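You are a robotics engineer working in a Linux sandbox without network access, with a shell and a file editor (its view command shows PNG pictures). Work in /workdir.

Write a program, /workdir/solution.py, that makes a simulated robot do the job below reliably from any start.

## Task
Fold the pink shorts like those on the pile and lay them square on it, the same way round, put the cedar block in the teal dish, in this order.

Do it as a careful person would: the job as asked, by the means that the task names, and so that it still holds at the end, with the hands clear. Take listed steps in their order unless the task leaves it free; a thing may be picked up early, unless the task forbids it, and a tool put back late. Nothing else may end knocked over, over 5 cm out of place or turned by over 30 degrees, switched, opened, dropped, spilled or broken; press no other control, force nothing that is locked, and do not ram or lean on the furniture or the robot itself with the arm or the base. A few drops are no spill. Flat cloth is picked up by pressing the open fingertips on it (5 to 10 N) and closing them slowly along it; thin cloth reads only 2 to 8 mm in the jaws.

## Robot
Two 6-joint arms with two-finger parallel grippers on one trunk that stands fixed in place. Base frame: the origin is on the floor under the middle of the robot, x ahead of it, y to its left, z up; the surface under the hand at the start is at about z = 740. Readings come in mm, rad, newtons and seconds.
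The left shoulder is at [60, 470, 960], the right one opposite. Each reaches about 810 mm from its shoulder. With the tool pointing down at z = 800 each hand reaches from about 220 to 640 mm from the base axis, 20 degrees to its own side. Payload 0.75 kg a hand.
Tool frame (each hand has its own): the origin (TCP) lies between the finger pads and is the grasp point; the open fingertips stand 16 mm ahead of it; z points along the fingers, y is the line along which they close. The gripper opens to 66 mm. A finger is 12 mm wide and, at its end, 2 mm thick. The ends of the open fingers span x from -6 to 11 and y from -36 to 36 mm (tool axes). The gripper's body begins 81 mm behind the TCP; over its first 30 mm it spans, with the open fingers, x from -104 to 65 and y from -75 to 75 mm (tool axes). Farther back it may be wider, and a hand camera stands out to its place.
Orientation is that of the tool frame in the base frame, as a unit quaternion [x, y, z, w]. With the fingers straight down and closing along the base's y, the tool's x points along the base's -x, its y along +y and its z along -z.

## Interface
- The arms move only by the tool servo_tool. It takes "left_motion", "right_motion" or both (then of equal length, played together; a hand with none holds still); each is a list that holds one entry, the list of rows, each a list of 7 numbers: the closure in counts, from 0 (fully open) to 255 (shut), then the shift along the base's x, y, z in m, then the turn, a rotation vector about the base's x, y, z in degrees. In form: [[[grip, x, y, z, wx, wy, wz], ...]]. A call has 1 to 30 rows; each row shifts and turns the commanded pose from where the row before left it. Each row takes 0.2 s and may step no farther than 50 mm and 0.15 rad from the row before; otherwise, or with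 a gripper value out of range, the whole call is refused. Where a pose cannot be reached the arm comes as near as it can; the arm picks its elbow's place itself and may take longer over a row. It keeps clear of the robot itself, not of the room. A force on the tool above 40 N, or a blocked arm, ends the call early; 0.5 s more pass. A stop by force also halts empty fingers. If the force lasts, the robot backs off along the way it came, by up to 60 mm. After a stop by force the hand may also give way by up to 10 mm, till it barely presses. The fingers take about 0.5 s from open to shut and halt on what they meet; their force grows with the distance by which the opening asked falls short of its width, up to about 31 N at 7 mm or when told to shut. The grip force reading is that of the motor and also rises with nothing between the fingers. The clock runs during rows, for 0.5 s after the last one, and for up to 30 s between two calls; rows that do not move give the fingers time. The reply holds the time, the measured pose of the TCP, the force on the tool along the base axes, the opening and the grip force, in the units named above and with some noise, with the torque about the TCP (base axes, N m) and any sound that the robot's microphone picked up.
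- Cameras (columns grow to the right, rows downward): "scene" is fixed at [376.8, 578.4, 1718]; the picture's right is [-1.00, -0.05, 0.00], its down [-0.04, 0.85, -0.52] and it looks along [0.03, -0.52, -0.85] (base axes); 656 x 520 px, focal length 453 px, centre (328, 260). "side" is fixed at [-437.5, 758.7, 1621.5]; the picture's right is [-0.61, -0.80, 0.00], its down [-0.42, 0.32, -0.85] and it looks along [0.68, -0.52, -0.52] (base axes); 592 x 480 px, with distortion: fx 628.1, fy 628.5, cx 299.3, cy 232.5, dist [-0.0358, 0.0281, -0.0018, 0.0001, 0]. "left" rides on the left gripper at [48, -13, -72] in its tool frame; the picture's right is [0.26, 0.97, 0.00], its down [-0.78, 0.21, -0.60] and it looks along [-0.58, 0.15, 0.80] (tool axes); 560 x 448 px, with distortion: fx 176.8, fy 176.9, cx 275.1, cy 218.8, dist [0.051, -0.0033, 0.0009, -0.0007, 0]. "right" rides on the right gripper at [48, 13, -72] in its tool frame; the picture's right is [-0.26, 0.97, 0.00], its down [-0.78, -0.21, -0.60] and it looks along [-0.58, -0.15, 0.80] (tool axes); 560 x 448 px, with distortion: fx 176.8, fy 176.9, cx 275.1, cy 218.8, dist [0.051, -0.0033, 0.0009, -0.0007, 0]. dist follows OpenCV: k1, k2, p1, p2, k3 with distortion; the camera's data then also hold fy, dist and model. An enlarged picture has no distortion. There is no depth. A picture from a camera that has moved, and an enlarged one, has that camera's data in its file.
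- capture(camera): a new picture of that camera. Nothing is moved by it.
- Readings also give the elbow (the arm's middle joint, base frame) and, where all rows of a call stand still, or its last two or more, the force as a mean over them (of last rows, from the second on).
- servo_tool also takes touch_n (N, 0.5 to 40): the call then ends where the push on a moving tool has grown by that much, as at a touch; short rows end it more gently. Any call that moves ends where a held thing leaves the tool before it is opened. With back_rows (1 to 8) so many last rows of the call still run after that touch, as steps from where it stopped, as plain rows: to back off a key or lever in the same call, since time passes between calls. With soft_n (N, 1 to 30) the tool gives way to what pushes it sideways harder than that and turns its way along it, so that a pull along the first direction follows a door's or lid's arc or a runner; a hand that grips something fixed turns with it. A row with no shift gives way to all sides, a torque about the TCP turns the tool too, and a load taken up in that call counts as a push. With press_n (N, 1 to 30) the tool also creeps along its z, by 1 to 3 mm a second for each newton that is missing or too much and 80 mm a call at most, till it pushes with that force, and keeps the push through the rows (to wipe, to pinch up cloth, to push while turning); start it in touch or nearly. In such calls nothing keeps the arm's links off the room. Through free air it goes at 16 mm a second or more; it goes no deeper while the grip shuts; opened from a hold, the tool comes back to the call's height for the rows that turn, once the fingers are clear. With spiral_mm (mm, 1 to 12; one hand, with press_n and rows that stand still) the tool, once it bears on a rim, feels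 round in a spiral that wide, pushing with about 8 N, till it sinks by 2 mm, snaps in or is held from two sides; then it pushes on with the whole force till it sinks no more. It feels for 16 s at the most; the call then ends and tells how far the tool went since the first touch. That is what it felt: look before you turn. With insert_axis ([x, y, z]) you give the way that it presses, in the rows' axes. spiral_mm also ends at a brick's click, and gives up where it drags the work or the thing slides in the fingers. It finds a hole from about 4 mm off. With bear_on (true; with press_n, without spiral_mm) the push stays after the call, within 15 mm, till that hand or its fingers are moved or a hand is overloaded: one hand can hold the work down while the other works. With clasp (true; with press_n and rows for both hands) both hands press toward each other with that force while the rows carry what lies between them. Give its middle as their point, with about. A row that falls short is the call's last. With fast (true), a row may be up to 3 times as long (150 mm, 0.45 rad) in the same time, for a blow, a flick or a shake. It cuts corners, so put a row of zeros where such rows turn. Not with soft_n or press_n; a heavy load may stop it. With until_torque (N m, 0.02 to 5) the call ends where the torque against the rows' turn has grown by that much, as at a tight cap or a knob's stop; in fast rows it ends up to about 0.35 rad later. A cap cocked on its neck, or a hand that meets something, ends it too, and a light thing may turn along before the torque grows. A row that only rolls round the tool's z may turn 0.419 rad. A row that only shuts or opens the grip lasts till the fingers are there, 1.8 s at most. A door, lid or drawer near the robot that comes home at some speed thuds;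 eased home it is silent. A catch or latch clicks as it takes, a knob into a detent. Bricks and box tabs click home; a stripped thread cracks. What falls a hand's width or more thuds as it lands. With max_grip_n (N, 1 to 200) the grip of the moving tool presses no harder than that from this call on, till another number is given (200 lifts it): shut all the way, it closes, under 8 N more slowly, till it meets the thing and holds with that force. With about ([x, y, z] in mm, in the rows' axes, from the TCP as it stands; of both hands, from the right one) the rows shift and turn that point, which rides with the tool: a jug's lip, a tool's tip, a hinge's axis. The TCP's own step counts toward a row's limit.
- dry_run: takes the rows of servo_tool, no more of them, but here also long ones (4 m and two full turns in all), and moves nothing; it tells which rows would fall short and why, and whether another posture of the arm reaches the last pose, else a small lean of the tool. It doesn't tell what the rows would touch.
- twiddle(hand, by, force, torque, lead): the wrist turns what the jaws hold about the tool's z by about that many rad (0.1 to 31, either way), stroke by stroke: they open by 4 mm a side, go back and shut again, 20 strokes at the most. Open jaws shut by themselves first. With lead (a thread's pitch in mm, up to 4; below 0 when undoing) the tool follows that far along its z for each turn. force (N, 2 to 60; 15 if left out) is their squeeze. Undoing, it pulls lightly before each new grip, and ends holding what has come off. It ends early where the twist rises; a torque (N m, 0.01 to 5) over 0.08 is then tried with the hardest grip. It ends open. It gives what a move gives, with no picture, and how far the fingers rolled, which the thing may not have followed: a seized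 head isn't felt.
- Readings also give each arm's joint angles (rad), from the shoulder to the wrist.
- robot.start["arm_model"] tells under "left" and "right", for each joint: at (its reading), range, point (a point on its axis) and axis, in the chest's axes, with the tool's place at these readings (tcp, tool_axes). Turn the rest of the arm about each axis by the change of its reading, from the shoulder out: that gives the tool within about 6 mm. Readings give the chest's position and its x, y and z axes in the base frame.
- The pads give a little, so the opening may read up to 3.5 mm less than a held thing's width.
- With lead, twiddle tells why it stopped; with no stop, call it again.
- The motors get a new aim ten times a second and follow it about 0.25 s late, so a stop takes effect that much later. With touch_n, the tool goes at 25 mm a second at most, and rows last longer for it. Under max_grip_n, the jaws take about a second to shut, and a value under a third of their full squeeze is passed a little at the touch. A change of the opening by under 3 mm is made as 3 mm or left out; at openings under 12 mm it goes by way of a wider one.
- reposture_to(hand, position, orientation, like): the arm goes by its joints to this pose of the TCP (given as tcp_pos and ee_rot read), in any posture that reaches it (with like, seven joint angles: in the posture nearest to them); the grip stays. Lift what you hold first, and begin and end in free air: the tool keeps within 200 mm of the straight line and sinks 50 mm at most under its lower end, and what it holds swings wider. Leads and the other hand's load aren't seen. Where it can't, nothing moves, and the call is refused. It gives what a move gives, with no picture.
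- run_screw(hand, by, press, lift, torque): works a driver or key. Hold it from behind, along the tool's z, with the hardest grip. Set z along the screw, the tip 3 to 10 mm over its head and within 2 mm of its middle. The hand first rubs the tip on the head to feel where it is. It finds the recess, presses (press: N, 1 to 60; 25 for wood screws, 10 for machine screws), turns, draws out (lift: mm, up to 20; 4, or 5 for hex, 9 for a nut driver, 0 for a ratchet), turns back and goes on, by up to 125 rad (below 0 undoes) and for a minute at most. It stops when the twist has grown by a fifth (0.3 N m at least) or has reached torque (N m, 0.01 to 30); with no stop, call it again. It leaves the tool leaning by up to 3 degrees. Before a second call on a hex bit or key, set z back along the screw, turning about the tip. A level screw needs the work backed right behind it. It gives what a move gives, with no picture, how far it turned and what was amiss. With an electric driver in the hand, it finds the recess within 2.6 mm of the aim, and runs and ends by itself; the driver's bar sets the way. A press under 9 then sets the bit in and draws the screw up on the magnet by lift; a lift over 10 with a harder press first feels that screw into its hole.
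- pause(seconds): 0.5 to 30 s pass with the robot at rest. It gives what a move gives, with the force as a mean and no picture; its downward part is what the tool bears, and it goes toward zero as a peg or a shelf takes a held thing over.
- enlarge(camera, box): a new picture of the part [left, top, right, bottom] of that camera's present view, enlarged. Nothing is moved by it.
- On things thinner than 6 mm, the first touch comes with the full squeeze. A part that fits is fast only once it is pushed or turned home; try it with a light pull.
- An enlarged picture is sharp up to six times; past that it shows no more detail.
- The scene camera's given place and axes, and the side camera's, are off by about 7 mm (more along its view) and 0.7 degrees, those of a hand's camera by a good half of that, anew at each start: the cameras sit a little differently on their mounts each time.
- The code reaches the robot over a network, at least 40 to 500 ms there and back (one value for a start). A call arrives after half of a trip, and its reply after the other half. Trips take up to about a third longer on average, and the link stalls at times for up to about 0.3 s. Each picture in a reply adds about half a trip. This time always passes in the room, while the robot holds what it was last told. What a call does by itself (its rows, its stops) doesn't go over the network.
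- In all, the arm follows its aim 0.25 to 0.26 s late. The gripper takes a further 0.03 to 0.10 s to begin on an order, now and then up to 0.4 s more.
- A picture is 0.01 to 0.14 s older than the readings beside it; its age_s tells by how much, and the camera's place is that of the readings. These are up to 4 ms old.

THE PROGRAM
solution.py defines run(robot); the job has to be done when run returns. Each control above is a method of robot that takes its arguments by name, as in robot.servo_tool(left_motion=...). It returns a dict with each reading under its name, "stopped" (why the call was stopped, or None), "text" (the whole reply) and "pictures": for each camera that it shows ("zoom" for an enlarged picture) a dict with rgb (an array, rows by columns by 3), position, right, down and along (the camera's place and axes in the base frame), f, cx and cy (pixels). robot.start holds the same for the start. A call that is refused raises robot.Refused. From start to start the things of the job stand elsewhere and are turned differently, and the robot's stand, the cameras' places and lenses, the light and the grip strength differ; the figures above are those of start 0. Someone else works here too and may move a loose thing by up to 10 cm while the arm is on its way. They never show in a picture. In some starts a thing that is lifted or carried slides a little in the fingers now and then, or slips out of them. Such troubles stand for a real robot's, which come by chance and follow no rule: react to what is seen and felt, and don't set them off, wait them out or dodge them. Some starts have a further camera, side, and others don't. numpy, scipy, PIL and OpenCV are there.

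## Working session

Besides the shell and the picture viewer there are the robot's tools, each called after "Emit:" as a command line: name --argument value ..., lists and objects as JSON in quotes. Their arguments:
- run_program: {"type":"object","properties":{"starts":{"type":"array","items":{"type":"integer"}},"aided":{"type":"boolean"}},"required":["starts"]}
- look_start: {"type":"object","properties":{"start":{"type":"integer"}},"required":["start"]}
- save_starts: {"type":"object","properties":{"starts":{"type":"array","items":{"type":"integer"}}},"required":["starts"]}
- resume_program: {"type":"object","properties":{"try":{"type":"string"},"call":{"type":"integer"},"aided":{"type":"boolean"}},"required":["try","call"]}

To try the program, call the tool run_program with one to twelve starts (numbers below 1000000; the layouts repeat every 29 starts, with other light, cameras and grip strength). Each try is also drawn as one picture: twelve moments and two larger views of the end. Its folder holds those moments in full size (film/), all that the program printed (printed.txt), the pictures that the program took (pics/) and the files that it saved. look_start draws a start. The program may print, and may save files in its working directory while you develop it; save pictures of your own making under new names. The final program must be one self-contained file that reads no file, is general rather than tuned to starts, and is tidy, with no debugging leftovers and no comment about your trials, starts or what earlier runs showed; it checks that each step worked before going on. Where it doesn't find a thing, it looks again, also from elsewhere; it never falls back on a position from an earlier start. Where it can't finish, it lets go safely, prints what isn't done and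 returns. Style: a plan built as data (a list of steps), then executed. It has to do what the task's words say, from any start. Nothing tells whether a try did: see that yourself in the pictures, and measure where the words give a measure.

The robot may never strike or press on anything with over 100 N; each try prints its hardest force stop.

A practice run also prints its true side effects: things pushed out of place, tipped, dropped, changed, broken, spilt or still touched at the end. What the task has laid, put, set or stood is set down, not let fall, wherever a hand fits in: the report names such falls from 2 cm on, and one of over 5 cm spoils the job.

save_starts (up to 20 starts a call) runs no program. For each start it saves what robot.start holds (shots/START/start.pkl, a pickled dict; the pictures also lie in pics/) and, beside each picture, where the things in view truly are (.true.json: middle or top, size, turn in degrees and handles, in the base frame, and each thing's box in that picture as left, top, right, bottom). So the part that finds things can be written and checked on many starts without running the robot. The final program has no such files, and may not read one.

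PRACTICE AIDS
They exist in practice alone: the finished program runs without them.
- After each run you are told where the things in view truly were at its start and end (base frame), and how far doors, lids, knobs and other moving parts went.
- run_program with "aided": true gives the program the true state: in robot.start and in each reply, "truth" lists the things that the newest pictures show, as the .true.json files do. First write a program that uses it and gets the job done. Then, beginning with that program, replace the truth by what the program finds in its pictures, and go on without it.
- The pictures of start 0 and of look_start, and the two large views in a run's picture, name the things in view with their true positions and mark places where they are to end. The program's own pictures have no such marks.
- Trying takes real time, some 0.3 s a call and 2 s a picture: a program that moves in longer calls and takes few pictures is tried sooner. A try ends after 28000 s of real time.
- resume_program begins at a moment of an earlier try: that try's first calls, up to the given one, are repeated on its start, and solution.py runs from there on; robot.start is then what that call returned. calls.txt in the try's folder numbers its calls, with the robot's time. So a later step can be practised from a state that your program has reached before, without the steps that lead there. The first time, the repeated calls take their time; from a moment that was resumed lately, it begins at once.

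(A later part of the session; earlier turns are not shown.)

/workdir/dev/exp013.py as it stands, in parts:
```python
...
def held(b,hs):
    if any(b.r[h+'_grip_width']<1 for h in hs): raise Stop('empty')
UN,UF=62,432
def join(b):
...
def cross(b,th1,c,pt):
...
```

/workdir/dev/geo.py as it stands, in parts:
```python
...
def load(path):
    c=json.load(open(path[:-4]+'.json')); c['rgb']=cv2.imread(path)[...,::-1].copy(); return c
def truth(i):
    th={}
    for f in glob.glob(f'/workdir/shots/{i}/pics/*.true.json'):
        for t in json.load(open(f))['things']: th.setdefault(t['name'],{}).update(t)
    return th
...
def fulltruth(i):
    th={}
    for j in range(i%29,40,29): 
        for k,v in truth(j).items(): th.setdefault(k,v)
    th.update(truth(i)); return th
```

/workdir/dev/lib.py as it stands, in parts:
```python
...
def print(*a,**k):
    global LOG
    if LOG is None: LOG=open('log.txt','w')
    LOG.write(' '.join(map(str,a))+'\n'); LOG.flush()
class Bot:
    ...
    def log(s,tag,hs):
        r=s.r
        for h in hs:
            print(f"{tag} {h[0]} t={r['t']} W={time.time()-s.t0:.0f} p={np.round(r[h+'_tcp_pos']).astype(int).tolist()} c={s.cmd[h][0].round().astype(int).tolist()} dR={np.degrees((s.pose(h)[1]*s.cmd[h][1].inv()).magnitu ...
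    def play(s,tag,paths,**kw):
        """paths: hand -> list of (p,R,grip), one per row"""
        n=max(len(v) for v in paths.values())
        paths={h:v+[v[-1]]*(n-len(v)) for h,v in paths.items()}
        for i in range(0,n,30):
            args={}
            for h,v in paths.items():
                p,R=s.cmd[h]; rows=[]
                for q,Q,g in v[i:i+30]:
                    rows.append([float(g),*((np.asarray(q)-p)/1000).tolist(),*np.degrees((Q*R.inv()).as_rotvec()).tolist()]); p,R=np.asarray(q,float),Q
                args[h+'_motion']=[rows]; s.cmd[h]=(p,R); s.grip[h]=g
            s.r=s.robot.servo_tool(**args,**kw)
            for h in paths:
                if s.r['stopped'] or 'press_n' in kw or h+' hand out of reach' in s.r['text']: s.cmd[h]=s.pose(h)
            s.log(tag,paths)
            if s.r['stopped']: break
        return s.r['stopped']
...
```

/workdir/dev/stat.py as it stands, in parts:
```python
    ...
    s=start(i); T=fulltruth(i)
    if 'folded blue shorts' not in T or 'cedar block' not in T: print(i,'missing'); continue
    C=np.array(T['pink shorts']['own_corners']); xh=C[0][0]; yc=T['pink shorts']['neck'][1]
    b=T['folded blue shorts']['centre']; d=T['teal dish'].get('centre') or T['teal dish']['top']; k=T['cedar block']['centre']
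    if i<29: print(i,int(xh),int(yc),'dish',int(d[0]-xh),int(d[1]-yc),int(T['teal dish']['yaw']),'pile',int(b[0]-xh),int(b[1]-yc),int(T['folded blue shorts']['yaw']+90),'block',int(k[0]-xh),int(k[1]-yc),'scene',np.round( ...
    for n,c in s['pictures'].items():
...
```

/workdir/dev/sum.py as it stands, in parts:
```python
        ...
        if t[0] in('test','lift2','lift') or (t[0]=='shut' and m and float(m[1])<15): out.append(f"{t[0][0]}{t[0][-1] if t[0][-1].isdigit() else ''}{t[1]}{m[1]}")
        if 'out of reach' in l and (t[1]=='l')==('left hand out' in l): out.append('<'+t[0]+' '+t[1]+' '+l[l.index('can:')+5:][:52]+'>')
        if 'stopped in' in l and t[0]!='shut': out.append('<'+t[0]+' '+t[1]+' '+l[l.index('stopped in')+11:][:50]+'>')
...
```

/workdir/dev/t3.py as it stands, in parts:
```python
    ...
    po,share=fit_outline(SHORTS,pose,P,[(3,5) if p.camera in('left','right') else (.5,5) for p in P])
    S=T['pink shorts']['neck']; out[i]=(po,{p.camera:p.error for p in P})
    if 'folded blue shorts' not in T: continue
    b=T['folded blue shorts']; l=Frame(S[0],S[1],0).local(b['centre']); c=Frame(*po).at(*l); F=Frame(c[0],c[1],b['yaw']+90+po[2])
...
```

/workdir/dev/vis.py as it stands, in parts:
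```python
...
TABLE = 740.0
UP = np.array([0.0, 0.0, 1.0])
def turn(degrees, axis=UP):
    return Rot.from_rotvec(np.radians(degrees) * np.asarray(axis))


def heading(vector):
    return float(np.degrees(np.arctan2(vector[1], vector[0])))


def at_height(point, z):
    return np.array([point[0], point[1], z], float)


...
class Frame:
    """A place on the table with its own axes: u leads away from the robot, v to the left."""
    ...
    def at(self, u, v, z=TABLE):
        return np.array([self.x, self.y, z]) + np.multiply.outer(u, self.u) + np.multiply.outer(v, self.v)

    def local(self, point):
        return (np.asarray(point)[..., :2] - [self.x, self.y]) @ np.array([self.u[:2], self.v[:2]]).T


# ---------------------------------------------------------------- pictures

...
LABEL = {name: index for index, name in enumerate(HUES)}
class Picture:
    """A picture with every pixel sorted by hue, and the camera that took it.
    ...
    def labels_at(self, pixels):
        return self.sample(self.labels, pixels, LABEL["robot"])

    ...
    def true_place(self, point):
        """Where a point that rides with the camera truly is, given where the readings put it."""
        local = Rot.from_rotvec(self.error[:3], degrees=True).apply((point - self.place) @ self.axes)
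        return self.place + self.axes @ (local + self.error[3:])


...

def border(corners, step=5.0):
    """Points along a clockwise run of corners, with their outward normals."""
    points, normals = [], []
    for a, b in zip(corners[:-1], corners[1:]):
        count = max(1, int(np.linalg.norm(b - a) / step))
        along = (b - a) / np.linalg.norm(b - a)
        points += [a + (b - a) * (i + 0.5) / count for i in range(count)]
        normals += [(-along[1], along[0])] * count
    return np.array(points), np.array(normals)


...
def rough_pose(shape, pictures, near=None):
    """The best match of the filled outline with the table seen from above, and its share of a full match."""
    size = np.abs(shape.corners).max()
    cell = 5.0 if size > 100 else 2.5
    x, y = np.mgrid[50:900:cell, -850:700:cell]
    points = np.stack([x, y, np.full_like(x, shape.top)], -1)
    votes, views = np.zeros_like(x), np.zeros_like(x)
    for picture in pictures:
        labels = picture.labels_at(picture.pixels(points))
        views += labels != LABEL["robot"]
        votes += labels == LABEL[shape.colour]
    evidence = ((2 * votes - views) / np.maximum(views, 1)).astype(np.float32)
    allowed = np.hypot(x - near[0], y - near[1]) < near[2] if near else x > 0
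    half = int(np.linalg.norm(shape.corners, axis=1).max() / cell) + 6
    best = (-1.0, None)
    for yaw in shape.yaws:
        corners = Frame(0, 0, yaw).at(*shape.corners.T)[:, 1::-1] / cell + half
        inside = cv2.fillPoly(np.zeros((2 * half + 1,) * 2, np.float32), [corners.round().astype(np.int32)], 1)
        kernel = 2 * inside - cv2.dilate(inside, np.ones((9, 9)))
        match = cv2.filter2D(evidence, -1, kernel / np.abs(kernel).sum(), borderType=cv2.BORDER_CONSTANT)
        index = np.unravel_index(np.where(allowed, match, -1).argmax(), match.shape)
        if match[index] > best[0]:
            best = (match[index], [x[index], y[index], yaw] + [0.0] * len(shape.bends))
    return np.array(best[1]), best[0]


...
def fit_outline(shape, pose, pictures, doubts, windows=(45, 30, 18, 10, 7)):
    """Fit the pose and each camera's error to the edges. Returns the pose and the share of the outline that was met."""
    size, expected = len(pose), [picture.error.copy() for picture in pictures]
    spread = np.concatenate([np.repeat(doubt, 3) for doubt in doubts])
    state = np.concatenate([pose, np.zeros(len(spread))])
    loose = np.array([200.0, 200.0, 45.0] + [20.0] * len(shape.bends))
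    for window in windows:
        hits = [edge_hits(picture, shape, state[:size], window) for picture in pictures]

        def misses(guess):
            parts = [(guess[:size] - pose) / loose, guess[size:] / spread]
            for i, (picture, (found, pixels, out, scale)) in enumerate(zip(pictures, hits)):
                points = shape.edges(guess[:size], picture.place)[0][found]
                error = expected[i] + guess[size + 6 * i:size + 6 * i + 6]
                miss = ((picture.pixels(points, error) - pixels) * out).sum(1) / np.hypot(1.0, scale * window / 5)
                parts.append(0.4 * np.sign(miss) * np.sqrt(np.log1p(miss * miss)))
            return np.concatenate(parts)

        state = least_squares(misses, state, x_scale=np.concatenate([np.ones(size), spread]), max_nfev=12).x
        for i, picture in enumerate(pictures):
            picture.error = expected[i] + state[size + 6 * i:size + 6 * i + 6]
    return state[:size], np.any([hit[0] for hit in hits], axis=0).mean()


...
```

View /workdir/dev/v.png

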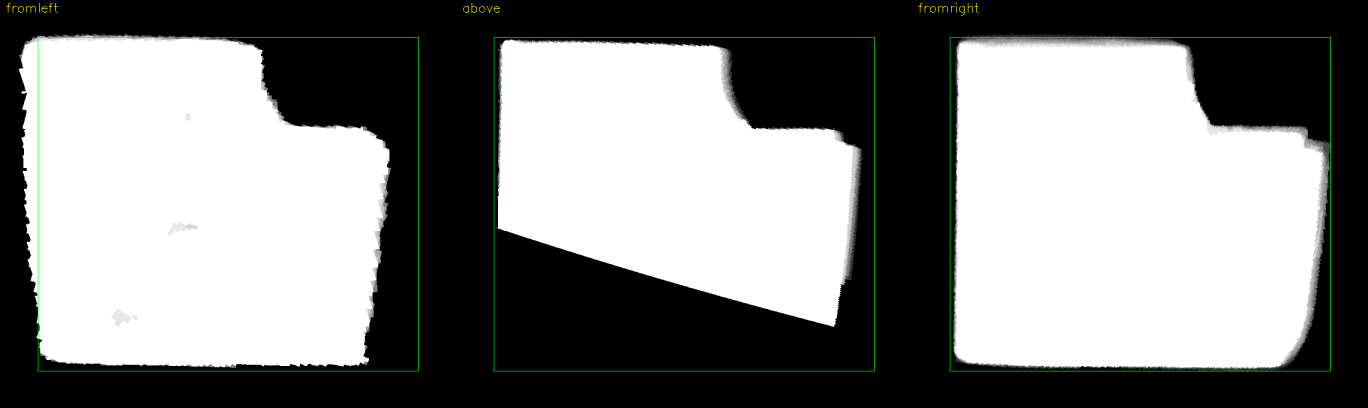

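```bash
cd /workdir; python3 - <<'E'
s=open('dev/vis.py').read()
i=s.index('def border(')
head=s[:i]
open('dev/p1.py','w').write(head)
E
cat > dev/p2.py <<'E'
@dataclass
class Shape:
    """An outline in a thing's own frame: its corners (u, v, height) run clockwise, its sides reach down to foot.

    Each bend is a function that gives the shift of the points for one unit of a further parameter.
    """
    colour: str
    corners: np.ndarray
    foot: float
    yaws: range
    bends: tuple = ()

    def __post_init__(self):
        self.corners = np.array(self.corners, float)
        self.top = TABLE + self.corners[:, 2].max()
        points, normals = [], []
        for a, b in zip(self.corners, np.roll(self.corners, -1, axis=0)):
            count = max(1, int(np.linalg.norm(b - a) / 5))
            points += [a + (b - a) * (i + 0.5) / count for i in range(count)]
            normals += [np.cross(UP, b - a) / np.hypot(*(b - a)[:2])] * count
        self.points, self.normals = np.array(points), np.array(normals)

    def place(self, pose, points):
        """Own points (u, v, height) in the base frame; pose is x, y, yaw and the amounts of the bends."""
        points = np.array(points, float)
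        u, v = own = points.T[:2]
        for amount, bend in zip(pose[3:], self.bends):
            du, dv = bend(*own)
            u, v = u + amount * du, v + amount * dv
        return Frame(*pose[:3]).at(u, v) + np.multiply.outer(points.T[2], UP)

    def edges(self, pose, eye):
        """The points and normals of the silhouette as seen from eye."""
        points, normals = self.place(pose, self.points), turn(pose[2]).apply(self.normals)
        facing = np.clip(((eye - points) * normals).sum(1) / 20, 0, 1)
        points[:, 2] += facing * (TABLE + self.foot - points[:, 2])
        return points, normals


def rough_pose(shape, pictures, near=None):
    """The best match of the filled outline with the table seen from above, and its share of a full match."""
    size = np.linalg.norm(shape.corners[:, :2], axis=1).max()
    cell = 5.0 if size > 100 else 2.5
    x, y = np.mgrid[50:900:cell, -850:700:cell]
    points = np.stack([x, y, np.full_like(x, shape.top)], -1)
    votes, views = np.zeros_like(x), np.zeros_like(x)
    for picture in pictures:
        labels = picture.labels_at(picture.pixels(points))
        views += labels != LABEL["robot"]
        votes += labels == LABEL[shape.colour]
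    evidence = ((2 * votes - views) / np.maximum(views, 1)).astype(np.float32)
    allowed = np.hypot(x - near[0], y - near[1]) < near[2] if near else x > 0
    half = int(size / cell) + 6
    best = (-2.0, None)
    for yaw in shape.yaws:
        corners = Frame(0, 0, yaw).at(*shape.corners.T[:2])[:, 1::-1] / cell + half
        inside = cv2.fillPoly(np.zeros((2 * half + 1,) * 2, np.float32), [corners.round().astype(np.int32)], 1)
        kernel = 2 * inside - cv2.dilate(inside, np.ones((9, 9)))
        match = cv2.filter2D(evidence, -1, kernel / np.abs(kernel).sum(), borderType=cv2.BORDER_CONSTANT)
        index = np.unravel_index(np.where(allowed, match, -1).argmax(), match.shape)
        if match[index] > best[0]:
            best = (match[index], [x[index], y[index], yaw] + [0.0] * len(shape.bends))
    return np.array(best[1]), best[0]


def edge_hits(picture, shape, pose, window):
    """For each point of the outline, the nearest pixel on its normal, within window mm, where the colour ends."""
    points, normals = shape.edges(pose, picture.place)
    origin = picture.pixels(points)
    along = picture.pixels(points + np.cross(normals, UP)) - origin
    out = along[:, ::-1] * [1, -1]
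    out /= np.linalg.norm(out, axis=1, keepdims=True) + 1e-9
    outward = ((picture.pixels(points + normals) - origin) * out).sum(1)
    out *= np.sign(outward)[:, None]
    steps = np.arange(-70, 70, 0.5)
    labels = picture.labels_at(origin[:, None] + steps[:, None] * out[:, None])
    own, hidden = labels == LABEL[shape.colour], labels == LABEL["robot"]
    ends = own[:, :-12] & own[:, 4:-8] & ~own[:, 5:-7] & ~own[:, 12:] & ~hidden[:, 12:]
    offsets = steps[4:-8] + 0.25
    away = np.where(ends, np.abs(offsets), np.inf)
    found = away.min(1) < np.maximum(window * np.abs(outward), 2.0)
    return found, (origin + offsets[away.argmin(1)][:, None] * out)[found], out[found], np.abs(outward)[found]


def fit_outline(shape, pose, pictures, doubts, windows):
    """Fit the pose and each camera's error to the edges. Returns the pose and the share of the outline that was met."""
    size, expected = len(pose), [picture.error.copy() for picture in pictures]
    spread = np.concatenate([np.repeat(doubt, 3) for doubt in doubts])
    state = np.concatenate([pose, np.zeros(len(spread))])
    loose = np.array([200.0, 200.0, 45.0] + [20.0] * len(shape.bends))
    for window in windows:
        hits = [edge_hits(picture, shape, state[:size], window) for picture in pictures]

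        def misses(guess):
            parts = [(guess[:size] - pose) / loose, guess[size:] / spread]
            for i, (picture, (found, pixels, out, scale)) in enumerate(zip(pictures, hits)):
                points = shape.edges(guess[:size], picture.place)[0][found]
                error = expected[i] + guess[size + 6 * i:size + 6 * i + 6]
                miss = ((picture.pixels(points, error) - pixels) * out).sum(1) / np.hypot(1.0, scale * window / 5)
                parts.append(0.4 * np.sign(miss) * np.sqrt(np.log1p(miss * miss)))
            return np.concatenate(parts)

        state = least_squares(misses, state, x_scale=np.concatenate([np.ones(size), spread]), max_nfev=12).x
        for i, picture in enumerate(pictures):
            picture.error = expected[i] + state[size + 6 * i:size + 6 * i + 6]
    return state[:size], np.any([hit[0] for hit in hits], axis=0).mean()


def raised(corners, height):
    return np.column_stack([corners, np.broadcast_to(height, len(corners))])


def rectangle(length, width, height):
    return raised(np.array([(-1, -1), (-1, 1), (1, 1), (1, -1)]) * [length / 2, width / 2], height)


# The shorts' frame has its origin in the middle of the waistband; the legs lie toward -u.
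LENGTH = 480.0
LEFT_HALF = np.array([(0, 36), (0, 317), (172, 301), (192, 286), (220, 285), (262, 277), (325, 258), (398, 224),
                      (441, 199), (480, 197)], float) - [LENGTH, 0]
RIGHT_HALF = LEFT_HALF[::-1] * [1, -1]
CROTCH = np.array([(160, -20), (176, -16), (187, -9), (192, 0), (187, 9), (176, 16), (160, 20)], float) - [LENGTH, 0]
FLAT = raised(np.vstack([LEFT_HALF, RIGHT_HALF, CROTCH]), 5)

SHORTS = Shape("pink", FLAT, 3, range(-30, 31, 3))
JOINED = Shape("pink", FLAT, 3, range(-30, 31, 3), bends=(
    lambda u, v: (-np.abs(v) / LENGTH, np.sign(v) * u / LENGTH),       # the halves swing in about the waistband
    lambda u, v: (0 * u, np.sign(v) * np.minimum(u / 192 + 1.5, 0)),   # the legs shear inward
    lambda u, v: (0 * u, (u / LENGTH) ** 2),                           # the whole is bowed sideways
    lambda u, v: (v / 317, 0 * u)))                                    # one half lies ahead of the other
HALVED = Shape("pink", raised(np.vstack([RIGHT_HALF[:-1], [(-LENGTH, -30), (0, 0)]]), 11), 3, range(-30, 31, 3), bends=(
    lambda u, v: (0 * u, (v > -35) * (1 + u / LENGTH)),                # the fold's edge at the waistband
    lambda u, v: (0 * u, (v > -35) * -u / LENGTH)))                    # and at the hem
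PILE_SIZE, PILE_TOP = np.array([278.0, 317.0]), TABLE + 32
PILE = Shape("blue", [(-135, -120, 28), (-135, 152, 32), (134, 152, 32), (134, -36, 32), (95, -39, 30), (63, -58, 26),
                      (63, -135, 20), (50, -138, 20), (50, -151, 18), (-67, -137, 20)], 17, range(-30, 31, 3))
BLOCK = Shape("cedar", rectangle(55, 36, 22), 0, range(-90, 90, 6))
DISH = Shape("teal", rectangle(108, 108, 22), 12, range(-45, 45, 6))


# ---------------------------------------------------------------- arms

LEFT, RIGHT = HANDS = ("left", "right")
SHOULDER = {LEFT: np.array([60.0, 470.0, 960.0]), RIGHT: np.array([60.0, -470.0, 960.0])}
UPPER_ARM, FOREARM, WRIST_TO_TIP, TCP_TO_TIP, OPEN = 305.8, 300.0, 215.7, 16.0, 66.0


def attitude(yaw=0.0, lean=0.0):
    """Fingers down and closing across the heading yaw, their tips leaning toward it."""
    return turn(yaw) * turn(-lean, [0.0, 1.0, 0.0]) * Rot.from_quat([0, 1, 0, 0])


def room(hand, tip, tools):
    """How far, in mm or their like, the arm stays from its limits for each tool attitude (as matrices)."""
    def dot(a, b):
        return (a * b).sum(-1)

    along = tools[..., 2]
    wrist = tip - WRIST_TO_TIP * along - SHOULDER[hand]
    span, swing = np.linalg.norm(wrist, axis=-1), np.arctan2(wrist[..., 1], wrist[..., 0])
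    spread = np.clip((UPPER_ARM ** 2 + span ** 2 - FOREARM ** 2) / (2 * UPPER_ARM * span), -1, 1)
    drop = np.arccos(wrist[..., 2] / span) - np.arccos(spread)
    elbow = UPPER_ARM * np.stack([np.sin(drop) * np.cos(swing), np.sin(drop) * np.sin(swing), np.cos(drop)], -1)
    forearm = (wrist - elbow) / np.linalg.norm(wrist - elbow, axis=-1, keepdims=True)
    side = np.stack([-np.sin(swing), np.cos(swing), 0 * swing], -1)
    bend = np.arccos(np.clip(dot(forearm, along), -1, 1))
    twist = np.arctan2(dot(along, side), dot(along, np.cross(side, forearm)))
    hinge = np.cross(forearm, along)
    roll = np.arctan2(dot(np.cross(hinge, tools[..., 1]), along), dot(hinge, tools[..., 1]))
    return np.min([585 - span, (1.4 - drop) * 300, (2.1 - bend) * 200, (bend - 0.15) * 200,
                   (1.9 - np.abs(twist)) * 100, (2.9 - np.abs(roll)) * 100], axis=0)


def within_reach(hand, tip, tool, cheap, dear, ratio=3.0, limits=(60, 45)):
    """The attitude tool, turned as little as it takes to reach tip: rather about the axis cheap than about dear."""
    a, b = np.mgrid[-limits[0]:limits[0] + 1:2.0, -limits[1]:limits[1] + 1:1.5].reshape(2, -1)
    tools = Rot.from_rotvec(np.outer(b, dear), degrees=True) * Rot.from_rotvec(np.outer(a, cheap), degrees=True) * tool
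    return tools[np.argmin(np.hypot(a, ratio * b) + 10 * np.maximum(0, 8 - room(hand, tip, tools.as_matrix())))]


class Arms:
    """Moves the fingertips. A waypoint maps hands to (tip, attitude) or (tip, attitude, opening)."""

    def __init__(self, robot):
        self.robot, self.reading = robot, robot.start
        self.skew = {hand: Rot.identity() for hand in HANDS}    # true attitude = read attitude * skew
        self.offset = {hand: np.zeros(3) for hand in HANDS}     # true tip = read tip + offset
        self.opening = {hand: OPEN for hand in HANDS}
        self.sent = {hand: self.read(hand) for hand in HANDS}

    def read(self, hand):
        tool = Rot.from_quat(self.reading[hand + "_ee_rot"])
        return self.reading[hand + "_tcp_pos"] + tool.apply(TCP_TO_TIP * UP), tool

    def tip(self, hand):
        return self.read(hand)[0] + self.offset[hand]

    def aim(self, hand):
        return self.sent[hand][0] + self.offset[hand], self.sent[hand][1] * self.skew[hand]

    def width(self, hand):
        return self.reading[hand + "_grip_width"]

    def shifted(self, hands, shift):
        return {hand: (self.aim(hand)[0] + shift, self.aim(hand)[1]) for hand in hands}

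    def states(self, way, step):
        """The commanded tip, attitude and opening of each hand, row by row."""
        now = {hand: (*self.sent[hand], self.opening[hand]) for hand in HANDS if any(hand in point for point in way)}
        for point in way:
            goal = dict(now)
            for hand, (tip, tool, *opening) in point.items():
                goal[hand] = (tip - self.offset[hand], tool * self.skew[hand].inv(), (*opening, now[hand][2])[0])
            turns = {hand: (goal[hand][1] * now[hand][1].inv()).as_rotvec() for hand in now}
            count = int(np.ceil(max(1, *(np.linalg.norm(goal[hand][0] - now[hand][0]) / step for hand in now),
                                    *(np.linalg.norm(turns[hand]) / 0.14 for hand in now))))
            for share in np.arange(1, count + 1) / count:
                yield {hand: (tip + share * (goal[hand][0] - tip), Rot.from_rotvec(share * turns[hand]) * tool,
                              opening + share * (goal[hand][2] - opening)) for hand, (tip, tool, opening) in now.items()}
            now = goal

    def move(self, *way, step=46.0, **options):
        """Go through the waypoints. Returns whether the hands got to the last one."""
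        states = list(self.states(way, step))
        for first in range(0, len(states), 30):
            rows = {hand: [] for hand in states[0]}
            for state in states[first:first + 30]:
                for hand, (tip, tool, opening) in state.items():
                    last_tip, last_tool = self.sent[hand]
                    shift = tip - last_tip - tool.apply(TCP_TO_TIP * UP) + last_tool.apply(TCP_TO_TIP * UP)
                    rows[hand].append([float(np.clip(255 * (1 - opening / OPEN), 0, 255)), *(shift / 1000).tolist(),
                                       *(tool * last_tool.inv()).as_rotvec(degrees=True).tolist()])
                    self.sent[hand], self.opening[hand] = (tip, tool), opening
            self.reading = self.robot.servo_tool(**{hand + "_motion": [rows[hand]] for hand in rows}, **options)
            if self.reading["stopped"] or "out of reach" in self.reading["text"]:
                self.sent.update({hand: self.read(hand) for hand in rows})
                return False
        return True

    def grip(self, hands, opening, **options):
        return self.move({hand: (*self.aim(hand), opening) for hand in hands}, **options)

    def settle(self, point):
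        """Take out most of what the soft joints trail sideways behind this waypoint; returns it so corrected."""
        return {hand: (tip + 0.8 * (tip - self.tip(hand)) * [1, 1, 0], *rest) for hand, (tip, *rest) in point.items()}

    def press(self, spots, depth=10.0):
        """Come down on the spots with open fingers and bear on them."""
        def above(point, height):
            return {hand: (tip + (height + heel(tool)) * UP, tool, OPEN) for hand, (tip, tool) in point.items()}

        def heel(tool):
            return max(tool.apply([-11.0, 0.0, 0.0])[2], tool.apply([6.0, 0.0, 0.0])[2])

        self.move(above(spots, 50), above(spots, 12))
        spots = self.settle(spots)
        return self.move(above(spots, 3), above(spots, -depth / 2), above(spots, -depth))

    def shut(self, hands):
        if not self.grip(hands, 0.0, max_grip_n=GRIP_FORCE):
            self.grip(hands, 0.0, max_grip_n=GRIP_FORCE)


GRIP_FORCE = 28.0


class Eyes:
    """Finds things. The first survey learns each camera's error; each later one tells where the fingertips truly are."""

    def __init__(self, robot, arms):
        self.robot, self.arms = robot, arms
        self.fixed = [camera for camera in ("scene", "side") if camera in robot.start["pictures"]]
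        self.errors = {}

    def look(self, hands):
        return [Picture(camera, self.robot.capture(camera=camera)["pictures"][camera], self.errors.get(camera, np.zeros(6)))
                for camera in (*hands, *self.fixed)]

    def calibrate(self, shape):
        pictures = self.look(HANDS)
        doubts = [(3.0, 5.0) if picture.camera in HANDS else (0.5, 5.0) for picture in pictures]
        pose, share = fit_outline(shape, rough_pose(shape, pictures)[0], pictures, doubts, (45, 30, 18, 10, 7))
        if share < 0.7:
            return None
        for picture in pictures:
            self.errors[picture.camera] = picture.error
        self.correct_hands(pictures)
        return pose

    def correct_hands(self, pictures):
        for picture in pictures:
            if picture.camera in HANDS:
                tip, tool = self.arms.read(picture.camera)
                self.arms.offset[picture.camera] = (picture.true_place(tip) - tip) * [1, 1, 0]
                self.arms.skew[picture.camera] = Rot.from_rotvec(tool.inv().apply(picture.axes @ picture.error[:3]), degrees=True)

    def find(self, shape, pictures, near=None, least=0.5):
        """The pose of the shape in these pictures, or None."""
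        pose, match = rough_pose(shape, pictures, near)
        doubts = [(0.8, 4.0) if picture.camera in HANDS else (0.1, 1.0) for picture in pictures]
        windows = (40, 25, 14, 8) if shape.bends else (20, 12, 7)
        pose, share = fit_outline(shape, pose, pictures, doubts, windows)
        note("find", shape, pose, match, share, pictures)
        return pose if match > 0.2 and share >= least else None

    def sight(self, shape, hands, near=None, least=0.5):
        """Find the shape, and learn from it where these hands truly are in their present posture."""
        pictures = self.look(hands)
        pose = self.find(shape, pictures, near, least)
        if pose is not None:
            self.correct_hands(pictures)
        return pose


def note(*args):
    pass


E
cat > dev/p3.py <<'E'
# ---------------------------------------------------------------- the job

class Failed(Exception):
    """A step that cannot be made good."""


CLOTH = TABLE + 2
NEAR_PINCH, FAR_PINCH = 62 - LENGTH, -48.0      # where the middle line is taken, in the shorts' frame
CROSS_LINE = -PILE_SIZE[0]                      # where the halved shorts are folded across
T = dict(inward=110, roll=45, seed=0, bias=-4, taut=4, lay_step=44, outer=240, phi=0, reach=0, last=30, pitch=45, taut2=8)


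class Job:
    def __init__(self, robot):
        self.arms = Arms(robot)
        self.eyes = Eyes(robot, self.arms)
        self.shorts = self.pile = self.pile_home = self.dish = None

    def survey(self):
        self.arms.move({LEFT: (np.array([330.0, 210.0, 1060.0]), attitude(), OPEN),
                        RIGHT: (np.array([330.0, -210.0, 1060.0]), attitude(), OPEN)})
        self.shorts = self.eyes.calibrate(SHORTS)
        if self.shorts is None:
            return False
        self.dish = self.eyes.find(DISH, self.eyes.look([LEFT]))
        return self.dish is not None

    def join_legs(self):
        """Press on both legs and slide them together, to where both hands reach the middle line."""
        arms, shorts, tool = self.arms, Frame(*self.shorts[:3]), attitude(0, -16)
        now = shorts.at(NEAR_PINCH, 0)
        goal = Frame(232, min(now[1] + 85, 45), 7)
        sides = {LEFT: 1, RIGHT: -1}
        spots = {hand: shorts.at(NEAR_PINCH + 23, 155 * side, CLOTH) for hand, side in sides.items()}
        arms.move({hand: (spot + 130 * UP, tool) for hand, spot in spots.items()})
        arms.press({hand: (spot, tool) for hand, spot in spots.items()}, depth=9)
        extra = {hand: arms.aim(hand)[0] - spot for hand, spot in spots.items()}
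        slid = arms.move(*({hand: (goal.at(23, apart * side, CLOTH) + extra[hand], turn(goal.yaw) * tool)
                            for hand, side in sides.items()} for apart in (152, T["inward"])), step=14)
        arms.move(arms.shifted(HANDS, [15, 0, 50]))
        self.middle = Frame(*(goal.at(-NEAR_PINCH, 0)[:2]), goal.yaw)
        return slid

    def middle_spots(self, near, far):
        line = Frame(near[0], near[1], heading(far - near))
        far_tool = within_reach(LEFT, far, attitude(line.yaw), line.v, UP, ratio=1.7, limits=(46, 18))
        return {RIGHT: (near, attitude(line.yaw, -16)), LEFT: (far, far_tool)}

    def halve(self):
        """Take the middle line at both ends, lift till the halves hang together, and lay them down sideways."""
        arms = self.arms
        spots = self.middle_spots(self.middle.at(NEAR_PINCH, 0, CLOTH), self.middle.at(FAR_PINCH, 0, CLOTH))
        arms.move({LEFT: (spots[LEFT][0] + [-70, 60, 150], spots[LEFT][1]),
                   RIGHT: (spots[RIGHT][0] + [20, -50, 160], spots[RIGHT][1])})
        pose = self.eyes.sight(JOINED, HANDS)
        if pose is None:
            raise Failed("the shorts are not to be seen with their legs together")
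        near, far, inner_left, inner_right = JOINED.place(pose, [(NEAR_PINCH, 0, 2), (FAR_PINCH, 0, 2), (NEAR_PINCH, 30, 2), (NEAR_PINCH, -30, 2)])
        line = Frame(near[0], near[1], heading(far - near))
        note("gap", (inner_left - inner_right) @ line.v, near, far)
        near = near + T["bias"] * line.v + max(0, 228 - near[0]) * line.u
        spots = self.middle_spots(near, far + T["bias"] * line.v)
        arms.press(spots)
        note("snap", "pressed")
        arms.shut(HANDS)
        span = np.linalg.norm(arms.tip(LEFT) - arms.tip(RIGHT)) + T["taut"]

        def carry(near, far, left_roll=0.0, right_roll=0.0):
            near, far = np.array(near, float), np.array(far, float)
            far = near + span * (far - near) / np.linalg.norm(far - near)
            now = Frame(0, 0, heading(far - near))
            return {hand: (tip, within_reach(hand, tip, turn(-roll, now.u) * turn(now.yaw - line.yaw) * spots[hand][1], now.u, now.v))
                    for hand, tip, roll in ((LEFT, far, left_roll), (RIGHT, near, right_roll))}

        if T["seed"]:
            arms.move(carry(at_height(near, 750), at_height(far, 840)), step=25)
        arms.move(carry(at_height(near + [5, 0, 0], 815), at_height(far, 840 if T["seed"] else 800)), step=25)
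        note("snap", "test")
        if arms.width(RIGHT) < 2.6 or arms.width(LEFT) < 1.0:
            raise Failed("legs")
        start = np.array([(255, -200, 1003), (565, -85, 940)], float)
        end = np.array([(255, 178, TABLE + 14), (620, min(205, self.dish[1] - 110), TABLE + 14)], float)
        roll = T["roll"]
        arms.move(carry(at_height(near + [20, 0, 0], 920), at_height(far, 880)),
                  carry(at_height(near + [25, 0, 0], 1045), at_height(far, 975), roll / 2),
                  carry(*(start + [0, 0, 35]), roll, 20), step=35)
        note("snap", "hang")
        if min(arms.width(hand) for hand in HANDS) < 1.0:
            raise Failed("dropped")
        arms.move(*(carry(*(start + share * (end - start)), left, right) for share, left, right in
                    ((0, roll, 20), (0.3, roll, 20), (0.6, (roll + 25) / 2, 15), (0.85, 28, 0), (1, 24, 0))), step=T["lay_step"])
        arms.grip(HANDS, 36)
        arms.move(self.lifted(HANDS, [0, 12, 12]), self.lifted(HANDS, [0, 0, 110]))
        return True

    def lifted(self, hands, shift):
        return {hand: (tip, within_reach(hand, tip, tool, np.array([1.0, 0, 0]), np.array([0, 1.0, 0]), ratio=1.0))
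                for hand, (tip, tool) in self.arms.shifted(hands, shift).items()}

    def see_halved(self):
        self.arms.move({LEFT: (np.array([370.0, 230.0, 1060.0]), attitude(), OPEN),
                        RIGHT: (np.array([350.0, -400.0, 1080.0]), attitude(), OPEN)})
        self.shorts = self.eyes.sight(HALVED, [LEFT])
        return self.shorts is not None

    def see_pile(self, near):
        self.arms.move({RIGHT: (np.array([near[0] - 10, near[1], 1080.0]), attitude(), OPEN)})
        pose = self.eyes.sight(PILE, [RIGHT])
        if pose is None:
            raise Failed("the pile is not to be seen")
        self.pile = Frame(*pose)

    def shove(self, goal, side, lean):
        """Push the pile toward goal with the open fingers against one side (given by its outward heading in the pile's frame)."""
        arms, pile = self.arms, self.pile
        face, end = Frame(pile.x, pile.y, pile.yaw + side + 180), Frame(goal.x, goal.y, goal.yaw + side + 180)
        ahead, across = face.local([goal.x, goal.y])
        depth = PILE_SIZE[int(side % 180 != 0)] / 2 + 4
        aside = np.clip(-across / max(ahead, 1.0) * depth, -70, 70)
        yaw, tilt = (face.yaw, lean) if abs((face.yaw + 180) % 360 - 180 + 45) < 100 else (face.yaw - 180, -lean)
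        tool, height = attitude(yaw, tilt), TABLE + 8
        arms.move({RIGHT: (face.at(-depth - 25, aside, height + 120), tool, OPEN)}, {RIGHT: (face.at(-depth - 25, aside, height + 15), tool)})
        height -= 0.7 * (arms.tip(RIGHT)[2] - height - 15)
        last = turn(goal.yaw - pile.yaw) * tool
        arms.move({RIGHT: (face.at(-depth - 20, aside, height), tool)}, {RIGHT: (face.at(-depth, aside, height), tool)},
                  {RIGHT: (end.at(-depth + 3, aside, height), last)}, step=20)
        arms.move({RIGHT: (end.at(-depth - 20, aside, height + 10), last)}, {RIGHT: (end.at(-depth - 45, aside, height + 140), last)})

    def fetch_pile(self):
        """Slide the pile to where both hands reach over it."""
        self.see_pile([360, -460])
        self.pile_home = self.pile
        goal = Frame(max(self.pile.x, 395), -290, 3)
        self.shove(goal, -90, 12)
        self.see_pile([goal.x, goal.y])
        return True

    def cross_fold(self):
        """Take the halved shorts at the cross line, lift till both ends hang, and lay them on the pile."""
        arms, shorts, pile = self.arms, Frame(*self.shorts[:3]), self.pile

        def tools(frame, tips, pitch=0.0):
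            tilt = turn(-pitch, frame.v)
            return {hand: (tip, within_reach(hand, tip, tilt * attitude(frame.yaw - 90, lean), frame.v, tilt.apply(frame.u)))
                    for (hand, lean), tip in zip(((LEFT, 36), (RIGHT, 0)), tips)}

        arms.move(tools(pile, [pile.at(0, 190, 930), pile.at(0, -60, 930)]))
        pose = self.eyes.sight(PILE, HANDS, near=(pile.x, pile.y, 40))
        if pose is None:
            raise Failed("the pile is not to be seen")
        self.pile = pile = Frame(*pose)
        over_pile = dict(arms.offset)
        arms.move(tools(shorts, [shorts.at(CROSS_LINE, 30, 900), shorts.at(CROSS_LINE, -230, 900)]))
        self.shorts = self.eyes.sight(HALVED, HANDS)
        if self.shorts is None:
            raise Failed("the halved shorts are not to be seen")
        shorts = Frame(*self.shorts[:3])
        edge_top, edge_mid = shorts.local(HALVED.place(self.shorts, [(0, 0, 0), (CROSS_LINE, -17, 0)]))[:, 1]
        line = Frame(*shorts.at(CROSS_LINE, 0)[:2], shorts.yaw - T["phi"])
        inner, outer = edge_mid - 42, -T["outer"]
        arms.press(tools(line, [line.at(0, inner, CLOTH), line.at(0, outer, CLOTH)]))
        note("snap", "pressed2")
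        arms.shut(HANDS)
        if min(arms.width(hand) for hand in HANDS) < 1.0:
            raise Failed("empty")
        taken = np.array([line.local(arms.tip(hand))[1] for hand in HANDS]) + np.array([0.5, -0.5]) * T["taut2"]
        left_edge = (PILE_SIZE[1] - max(edge_top, edge_mid)) / 2

        def over(ahead, height, pitch):
            return tools(pile, pile.at(np.full(2, ahead - PILE_SIZE[0] / 2), left_edge + taken, PILE_TOP + height), pitch)

        arms.move(tools(line, line.at(np.zeros(2), taken, 800)), step=25)
        note("snap", "test2")
        arms.move(tools(line, line.at(np.zeros(2), taken, 1050), 25), step=35)
        arms.offset.update(over_pile)
        reach, pitch = T["reach"], T["pitch"]
        arms.move(over(235 + reach, 290, pitch), step=35)
        note("snap", "hang2")
        arms.move(over(235 + reach, 255, pitch), over(205 + reach, 185, pitch), over(125 + reach / 2, 105, pitch * 0.7),
                  over(T["last"] + 12, 25, 10), over(T["last"], 16, 0), step=30)
        note("snap", "laid2")
        arms.grip(HANDS, 40)
        arms.move({LEFT: arms.shifted([LEFT], [0, 55, 75])[LEFT], RIGHT: arms.shifted([RIGHT], [0, 0, 100])[RIGHT]})
        arms.move({LEFT: (np.array([300.0, 420.0, 1000.0]), attitude(), OPEN),
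                   RIGHT: (np.array([pile.x - 10, pile.y, 1080.0]), attitude(), OPEN)})
        note("snap", "end")
        return True


def run(robot):
    job = Job(robot)
    note("job", job)
    try:
        for step in (job.survey, job.join_legs, job.halve, job.see_halved, job.fetch_pile, job.cross_fold):
            note("step", step.__name__)
            if not step():
                raise Failed(step.__name__)
    except Failed as trouble:
        print("Not done:", trouble)
        note("snap", "failed")
E
cat > dev/harness.py <<'E'
"""logging only"""
import os,sys,time,pickle,numpy as np,json
START=int(os.getcwd().split('start')[-1].split('_')[0])
LOG=open('log.txt','w'); T0=time.time(); truth={}; ST={}
def log(*a): LOG.write(' '.join(map(str,a))+'\n'); LOG.flush()
def I(a,n=0): return str((np.round(np.array(a,float),n) if n else np.round(np.array(a,float)).astype(int)).tolist()).replace(' ','')
class Wrap:
    def __init__(s,r): s._r=r; s.start=r.start; s.Refused=r.Refused; s.n=0; s.take(r.start)
    def take(s,r):
        for t in r.get('truth') or []: truth.setdefault(t['name'],{}).update(t)
    def __getattr__(s,k):
        f=getattr(s._r,k)
        def call(**kw):
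            r=f(**kw); s.n+=1; s.take(r)
            if k=='servo_tool':
                a=ST['job'].arms; fr=sys._getframe(1)
                while fr.f_code.co_name in('move','grip'): fr=fr.f_back
                o=[]
                for h in('left','right'):
                    if h+'_motion' in kw:
                        from scipy.spatial.transform import Rotation as R
                        tip=np.array(r[h+'_tcp_pos'])+R.from_quat(r[h+'_ee_rot']).apply([0,0,16])
                        o.append(f"{h[0]}{I(tip+a.offset[h])} e{I(tip-a.sent[h][0])} F{I(r[h+'_contact_force'])} w={r[h+'_grip_width']} g={r[h+'_grasp_force']}")
                x=' | '.join(l[:200] for l in r['text'].split('\n') if ': [' not in l and not l.startswith(('t:','left_g','right_g','stopped','stops so')))
                log(s.n,f"{fr.f_code.co_name}:{fr.f_lineno} t={r['t']}",*o,('!! '+(r['stopped'] or '')[:80]+x) if r['stopped'] or x else '')
            return r
        return call
def install(m,robot):
    w=Wrap(robot); names={id(v):k for k,v in vars(m).items() if type(v).__name__=='Shape'}
    def note(kind,*a):
        if kind=='job': ST['job']=a[0]
        elif kind=='find':
            shape,pose,match,share,P=a; e=ST['job'].eyes.errors; n=names[id(shape)]; t=''
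            tn={'PILE':'folded blue shorts','BLOCK':'cedar block','DISH':'teal dish'}.get(n)
            if tn and 'centre' in truth.get(tn,{}): t='err'+I([*(pose[:2]-truth[tn]['centre'][:2]),(pose[2]-truth[tn]['yaw']+45)%90-45],1)
            log(' FIND',n,I(pose,1),t,round(float(match),2),round(float(share),2),*[p.camera[0]+I(p.error-e[p.camera],1)+'off'+I(p.true_place(ST['job'].arms.read(p.camera)[0])-ST['job'].arms.read(p.camera)[0]) for p in P if p.camera in('left','right')])
        elif kind=='snap':
            for c in ('scene',)+(('right',) if a[0] in('end','test','failed') else ()): w.capture(camera=c)
            t=truth.get('pink shorts')
            if t:
                log(' SNAP',a[0],w.n,I(t['own_corners']),I(t['neck']),t['top_z'])
                b=truth.get('folded blue shorts')
                if a[0] in('end','hang2','laid2') and b:
                    F=m.Frame(*b['centre'][:2],b['yaw']+90); P=np.array(t['own_corners']+[t['neck']]); q=F.local(P)+[139,-158.5]
                    log(' RESULT',a[0],'HR,HL,WL,WR,S',I(np.c_[q,P[:,2]-772]),t['top_z']-772,'pile',I(b['centre'][:2]),b['yaw']+90)
            pickle.dump((ST['job'].eyes.errors,truth,ST['job'].pile),open('state.pkl','wb')) if 0 else None
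            json.dump(dict(errors={k:v.tolist() for k,v in ST['job'].eyes.errors.items()},truth=truth,pile=ST['job'].pile and [ST['job'].pile.x,ST['job'].pile.y,ST['job'].pile.yaw]),open('state.json','w'))
        elif kind=='step':
            log('STEP',a[0],f'W={time.time()-T0:.0f}')
            if a[0]=='join_legs':
                j=ST['job']; t=truth.get('pink shorts')
                log(' CAL',I(j.shorts,1),t and I(j.shorts[:2]-t['neck'][:2]),*[k+I(v,1) for k,v in j.eyes.errors.items()],I(list(j.arms.offset.values())))
            if a[0]=='fetch_pile': note('snap','halved')
        else: log(' '+kind,*[I(x,1) if not isinstance(x,str) else x for x in a])
    m.note=note; m.print=lambda *a:(log('PRINT',*a),print(*a))
    return w
E
cat > dev/mk.sh <<'E'
#!/bin/bash
# builds a practice solution.py from the parts; $1 = python text that may change T per START
cd /workdir; n=$(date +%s); cat dev/p1.py dev/p2.py dev/p3.py > dev/sol.py; mkdir -p dev/built; cp dev/sol.py dev/built/sol$n.py
cat > solution.py <<F
import sys; sys.path[:0]=['/workdir/dev','/workdir/dev/built']
import harness, sol$n as m
def run(robot):
    START=harness.START; T=getattr(m,'T',{})
    ${1:-pass}
    harness.log('T',T)
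    m.run(harness.install(m,robot))
F
python3 -c "import sys; sys.path.insert(0,'dev'); import sol"
E
chmod +x dev/mk.sh; dev/mk.sh
cat > dev/t4.py <<'E'
import sys,time,pickle; sys.path.insert(0,'/workdir/dev')
from sol import *
import geo
C=pickle.load(open('/workdir/dev/cal40.pkl','rb')); R={}
for i in range(0,40):
    s=geo.start(i); T=geo.fulltruth(i); po,E=C[i]; S=T['pink shorts']['neck']; d=po[:2]-S[:2]
    for nm,sh,cams in(('folded blue shorts',PILE,('right',)),('cedar block',BLOCK,('right',)),('teal dish',DISH,('left',))):
        if nm not in T: continue
        P=[Picture(n,x,E[n]) for n,x in s['pictures'].items() if n in cams+('scene','side')]
        pose,q=rough_pose(sh,P); po2,share=fit_outline(sh,pose,P,[(.8,4) if p.camera in HANDS else (.1,1) for p in P],(20,12,7))
        c=T[nm].get('centre') or T[nm]['top']; R.setdefault(nm,[]).append([*(po2[:2]-c[:2]-d),(po2[2]-T[nm]['yaw']+45)%90-45,q,share])
for k,v in R.items(): print(k,np.percentile(v,[0,10,50,90,100],axis=0).T.round(2).tolist())
E
python3 dev/t4.py
```

```text
folded blue shorts [[-4.99, -2.77, 0.28, 2.98, 4.02], [-5.97, -3.78, -1.02, 2.03, 7.39], [-1.64, -1.47, -0.69, 0.26, 2.16], [0.73, 0.8, 0.86, 0.89, 0.93], [0.57, 0.67, 0.84, 0.95, 0.98]]
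cedar block [[-3.1, -1.52, 1.0, 2.59, 4.89], [-3.23, -2.21, -1.31, -0.15, 1.1], [-5.76, -2.72, 0.31, 4.37, 6.45], [0.45, 0.56, 0.61, 0.75, 0.87], [0.94, 1.0, 1.0, 1.0, 1.0]]
teal dish [[-2.49, -1.35, 0.46, 2.09, 4.19], [-4.11, -3.55, -0.13, 1.6, 2.23], [-1.27, -0.62, -0.05, 0.47, 0.94], [0.67, 0.74, 0.8, 0.83, 0.86], [0.79, 0.91, 0.97, 0.99, 1.0]]
```

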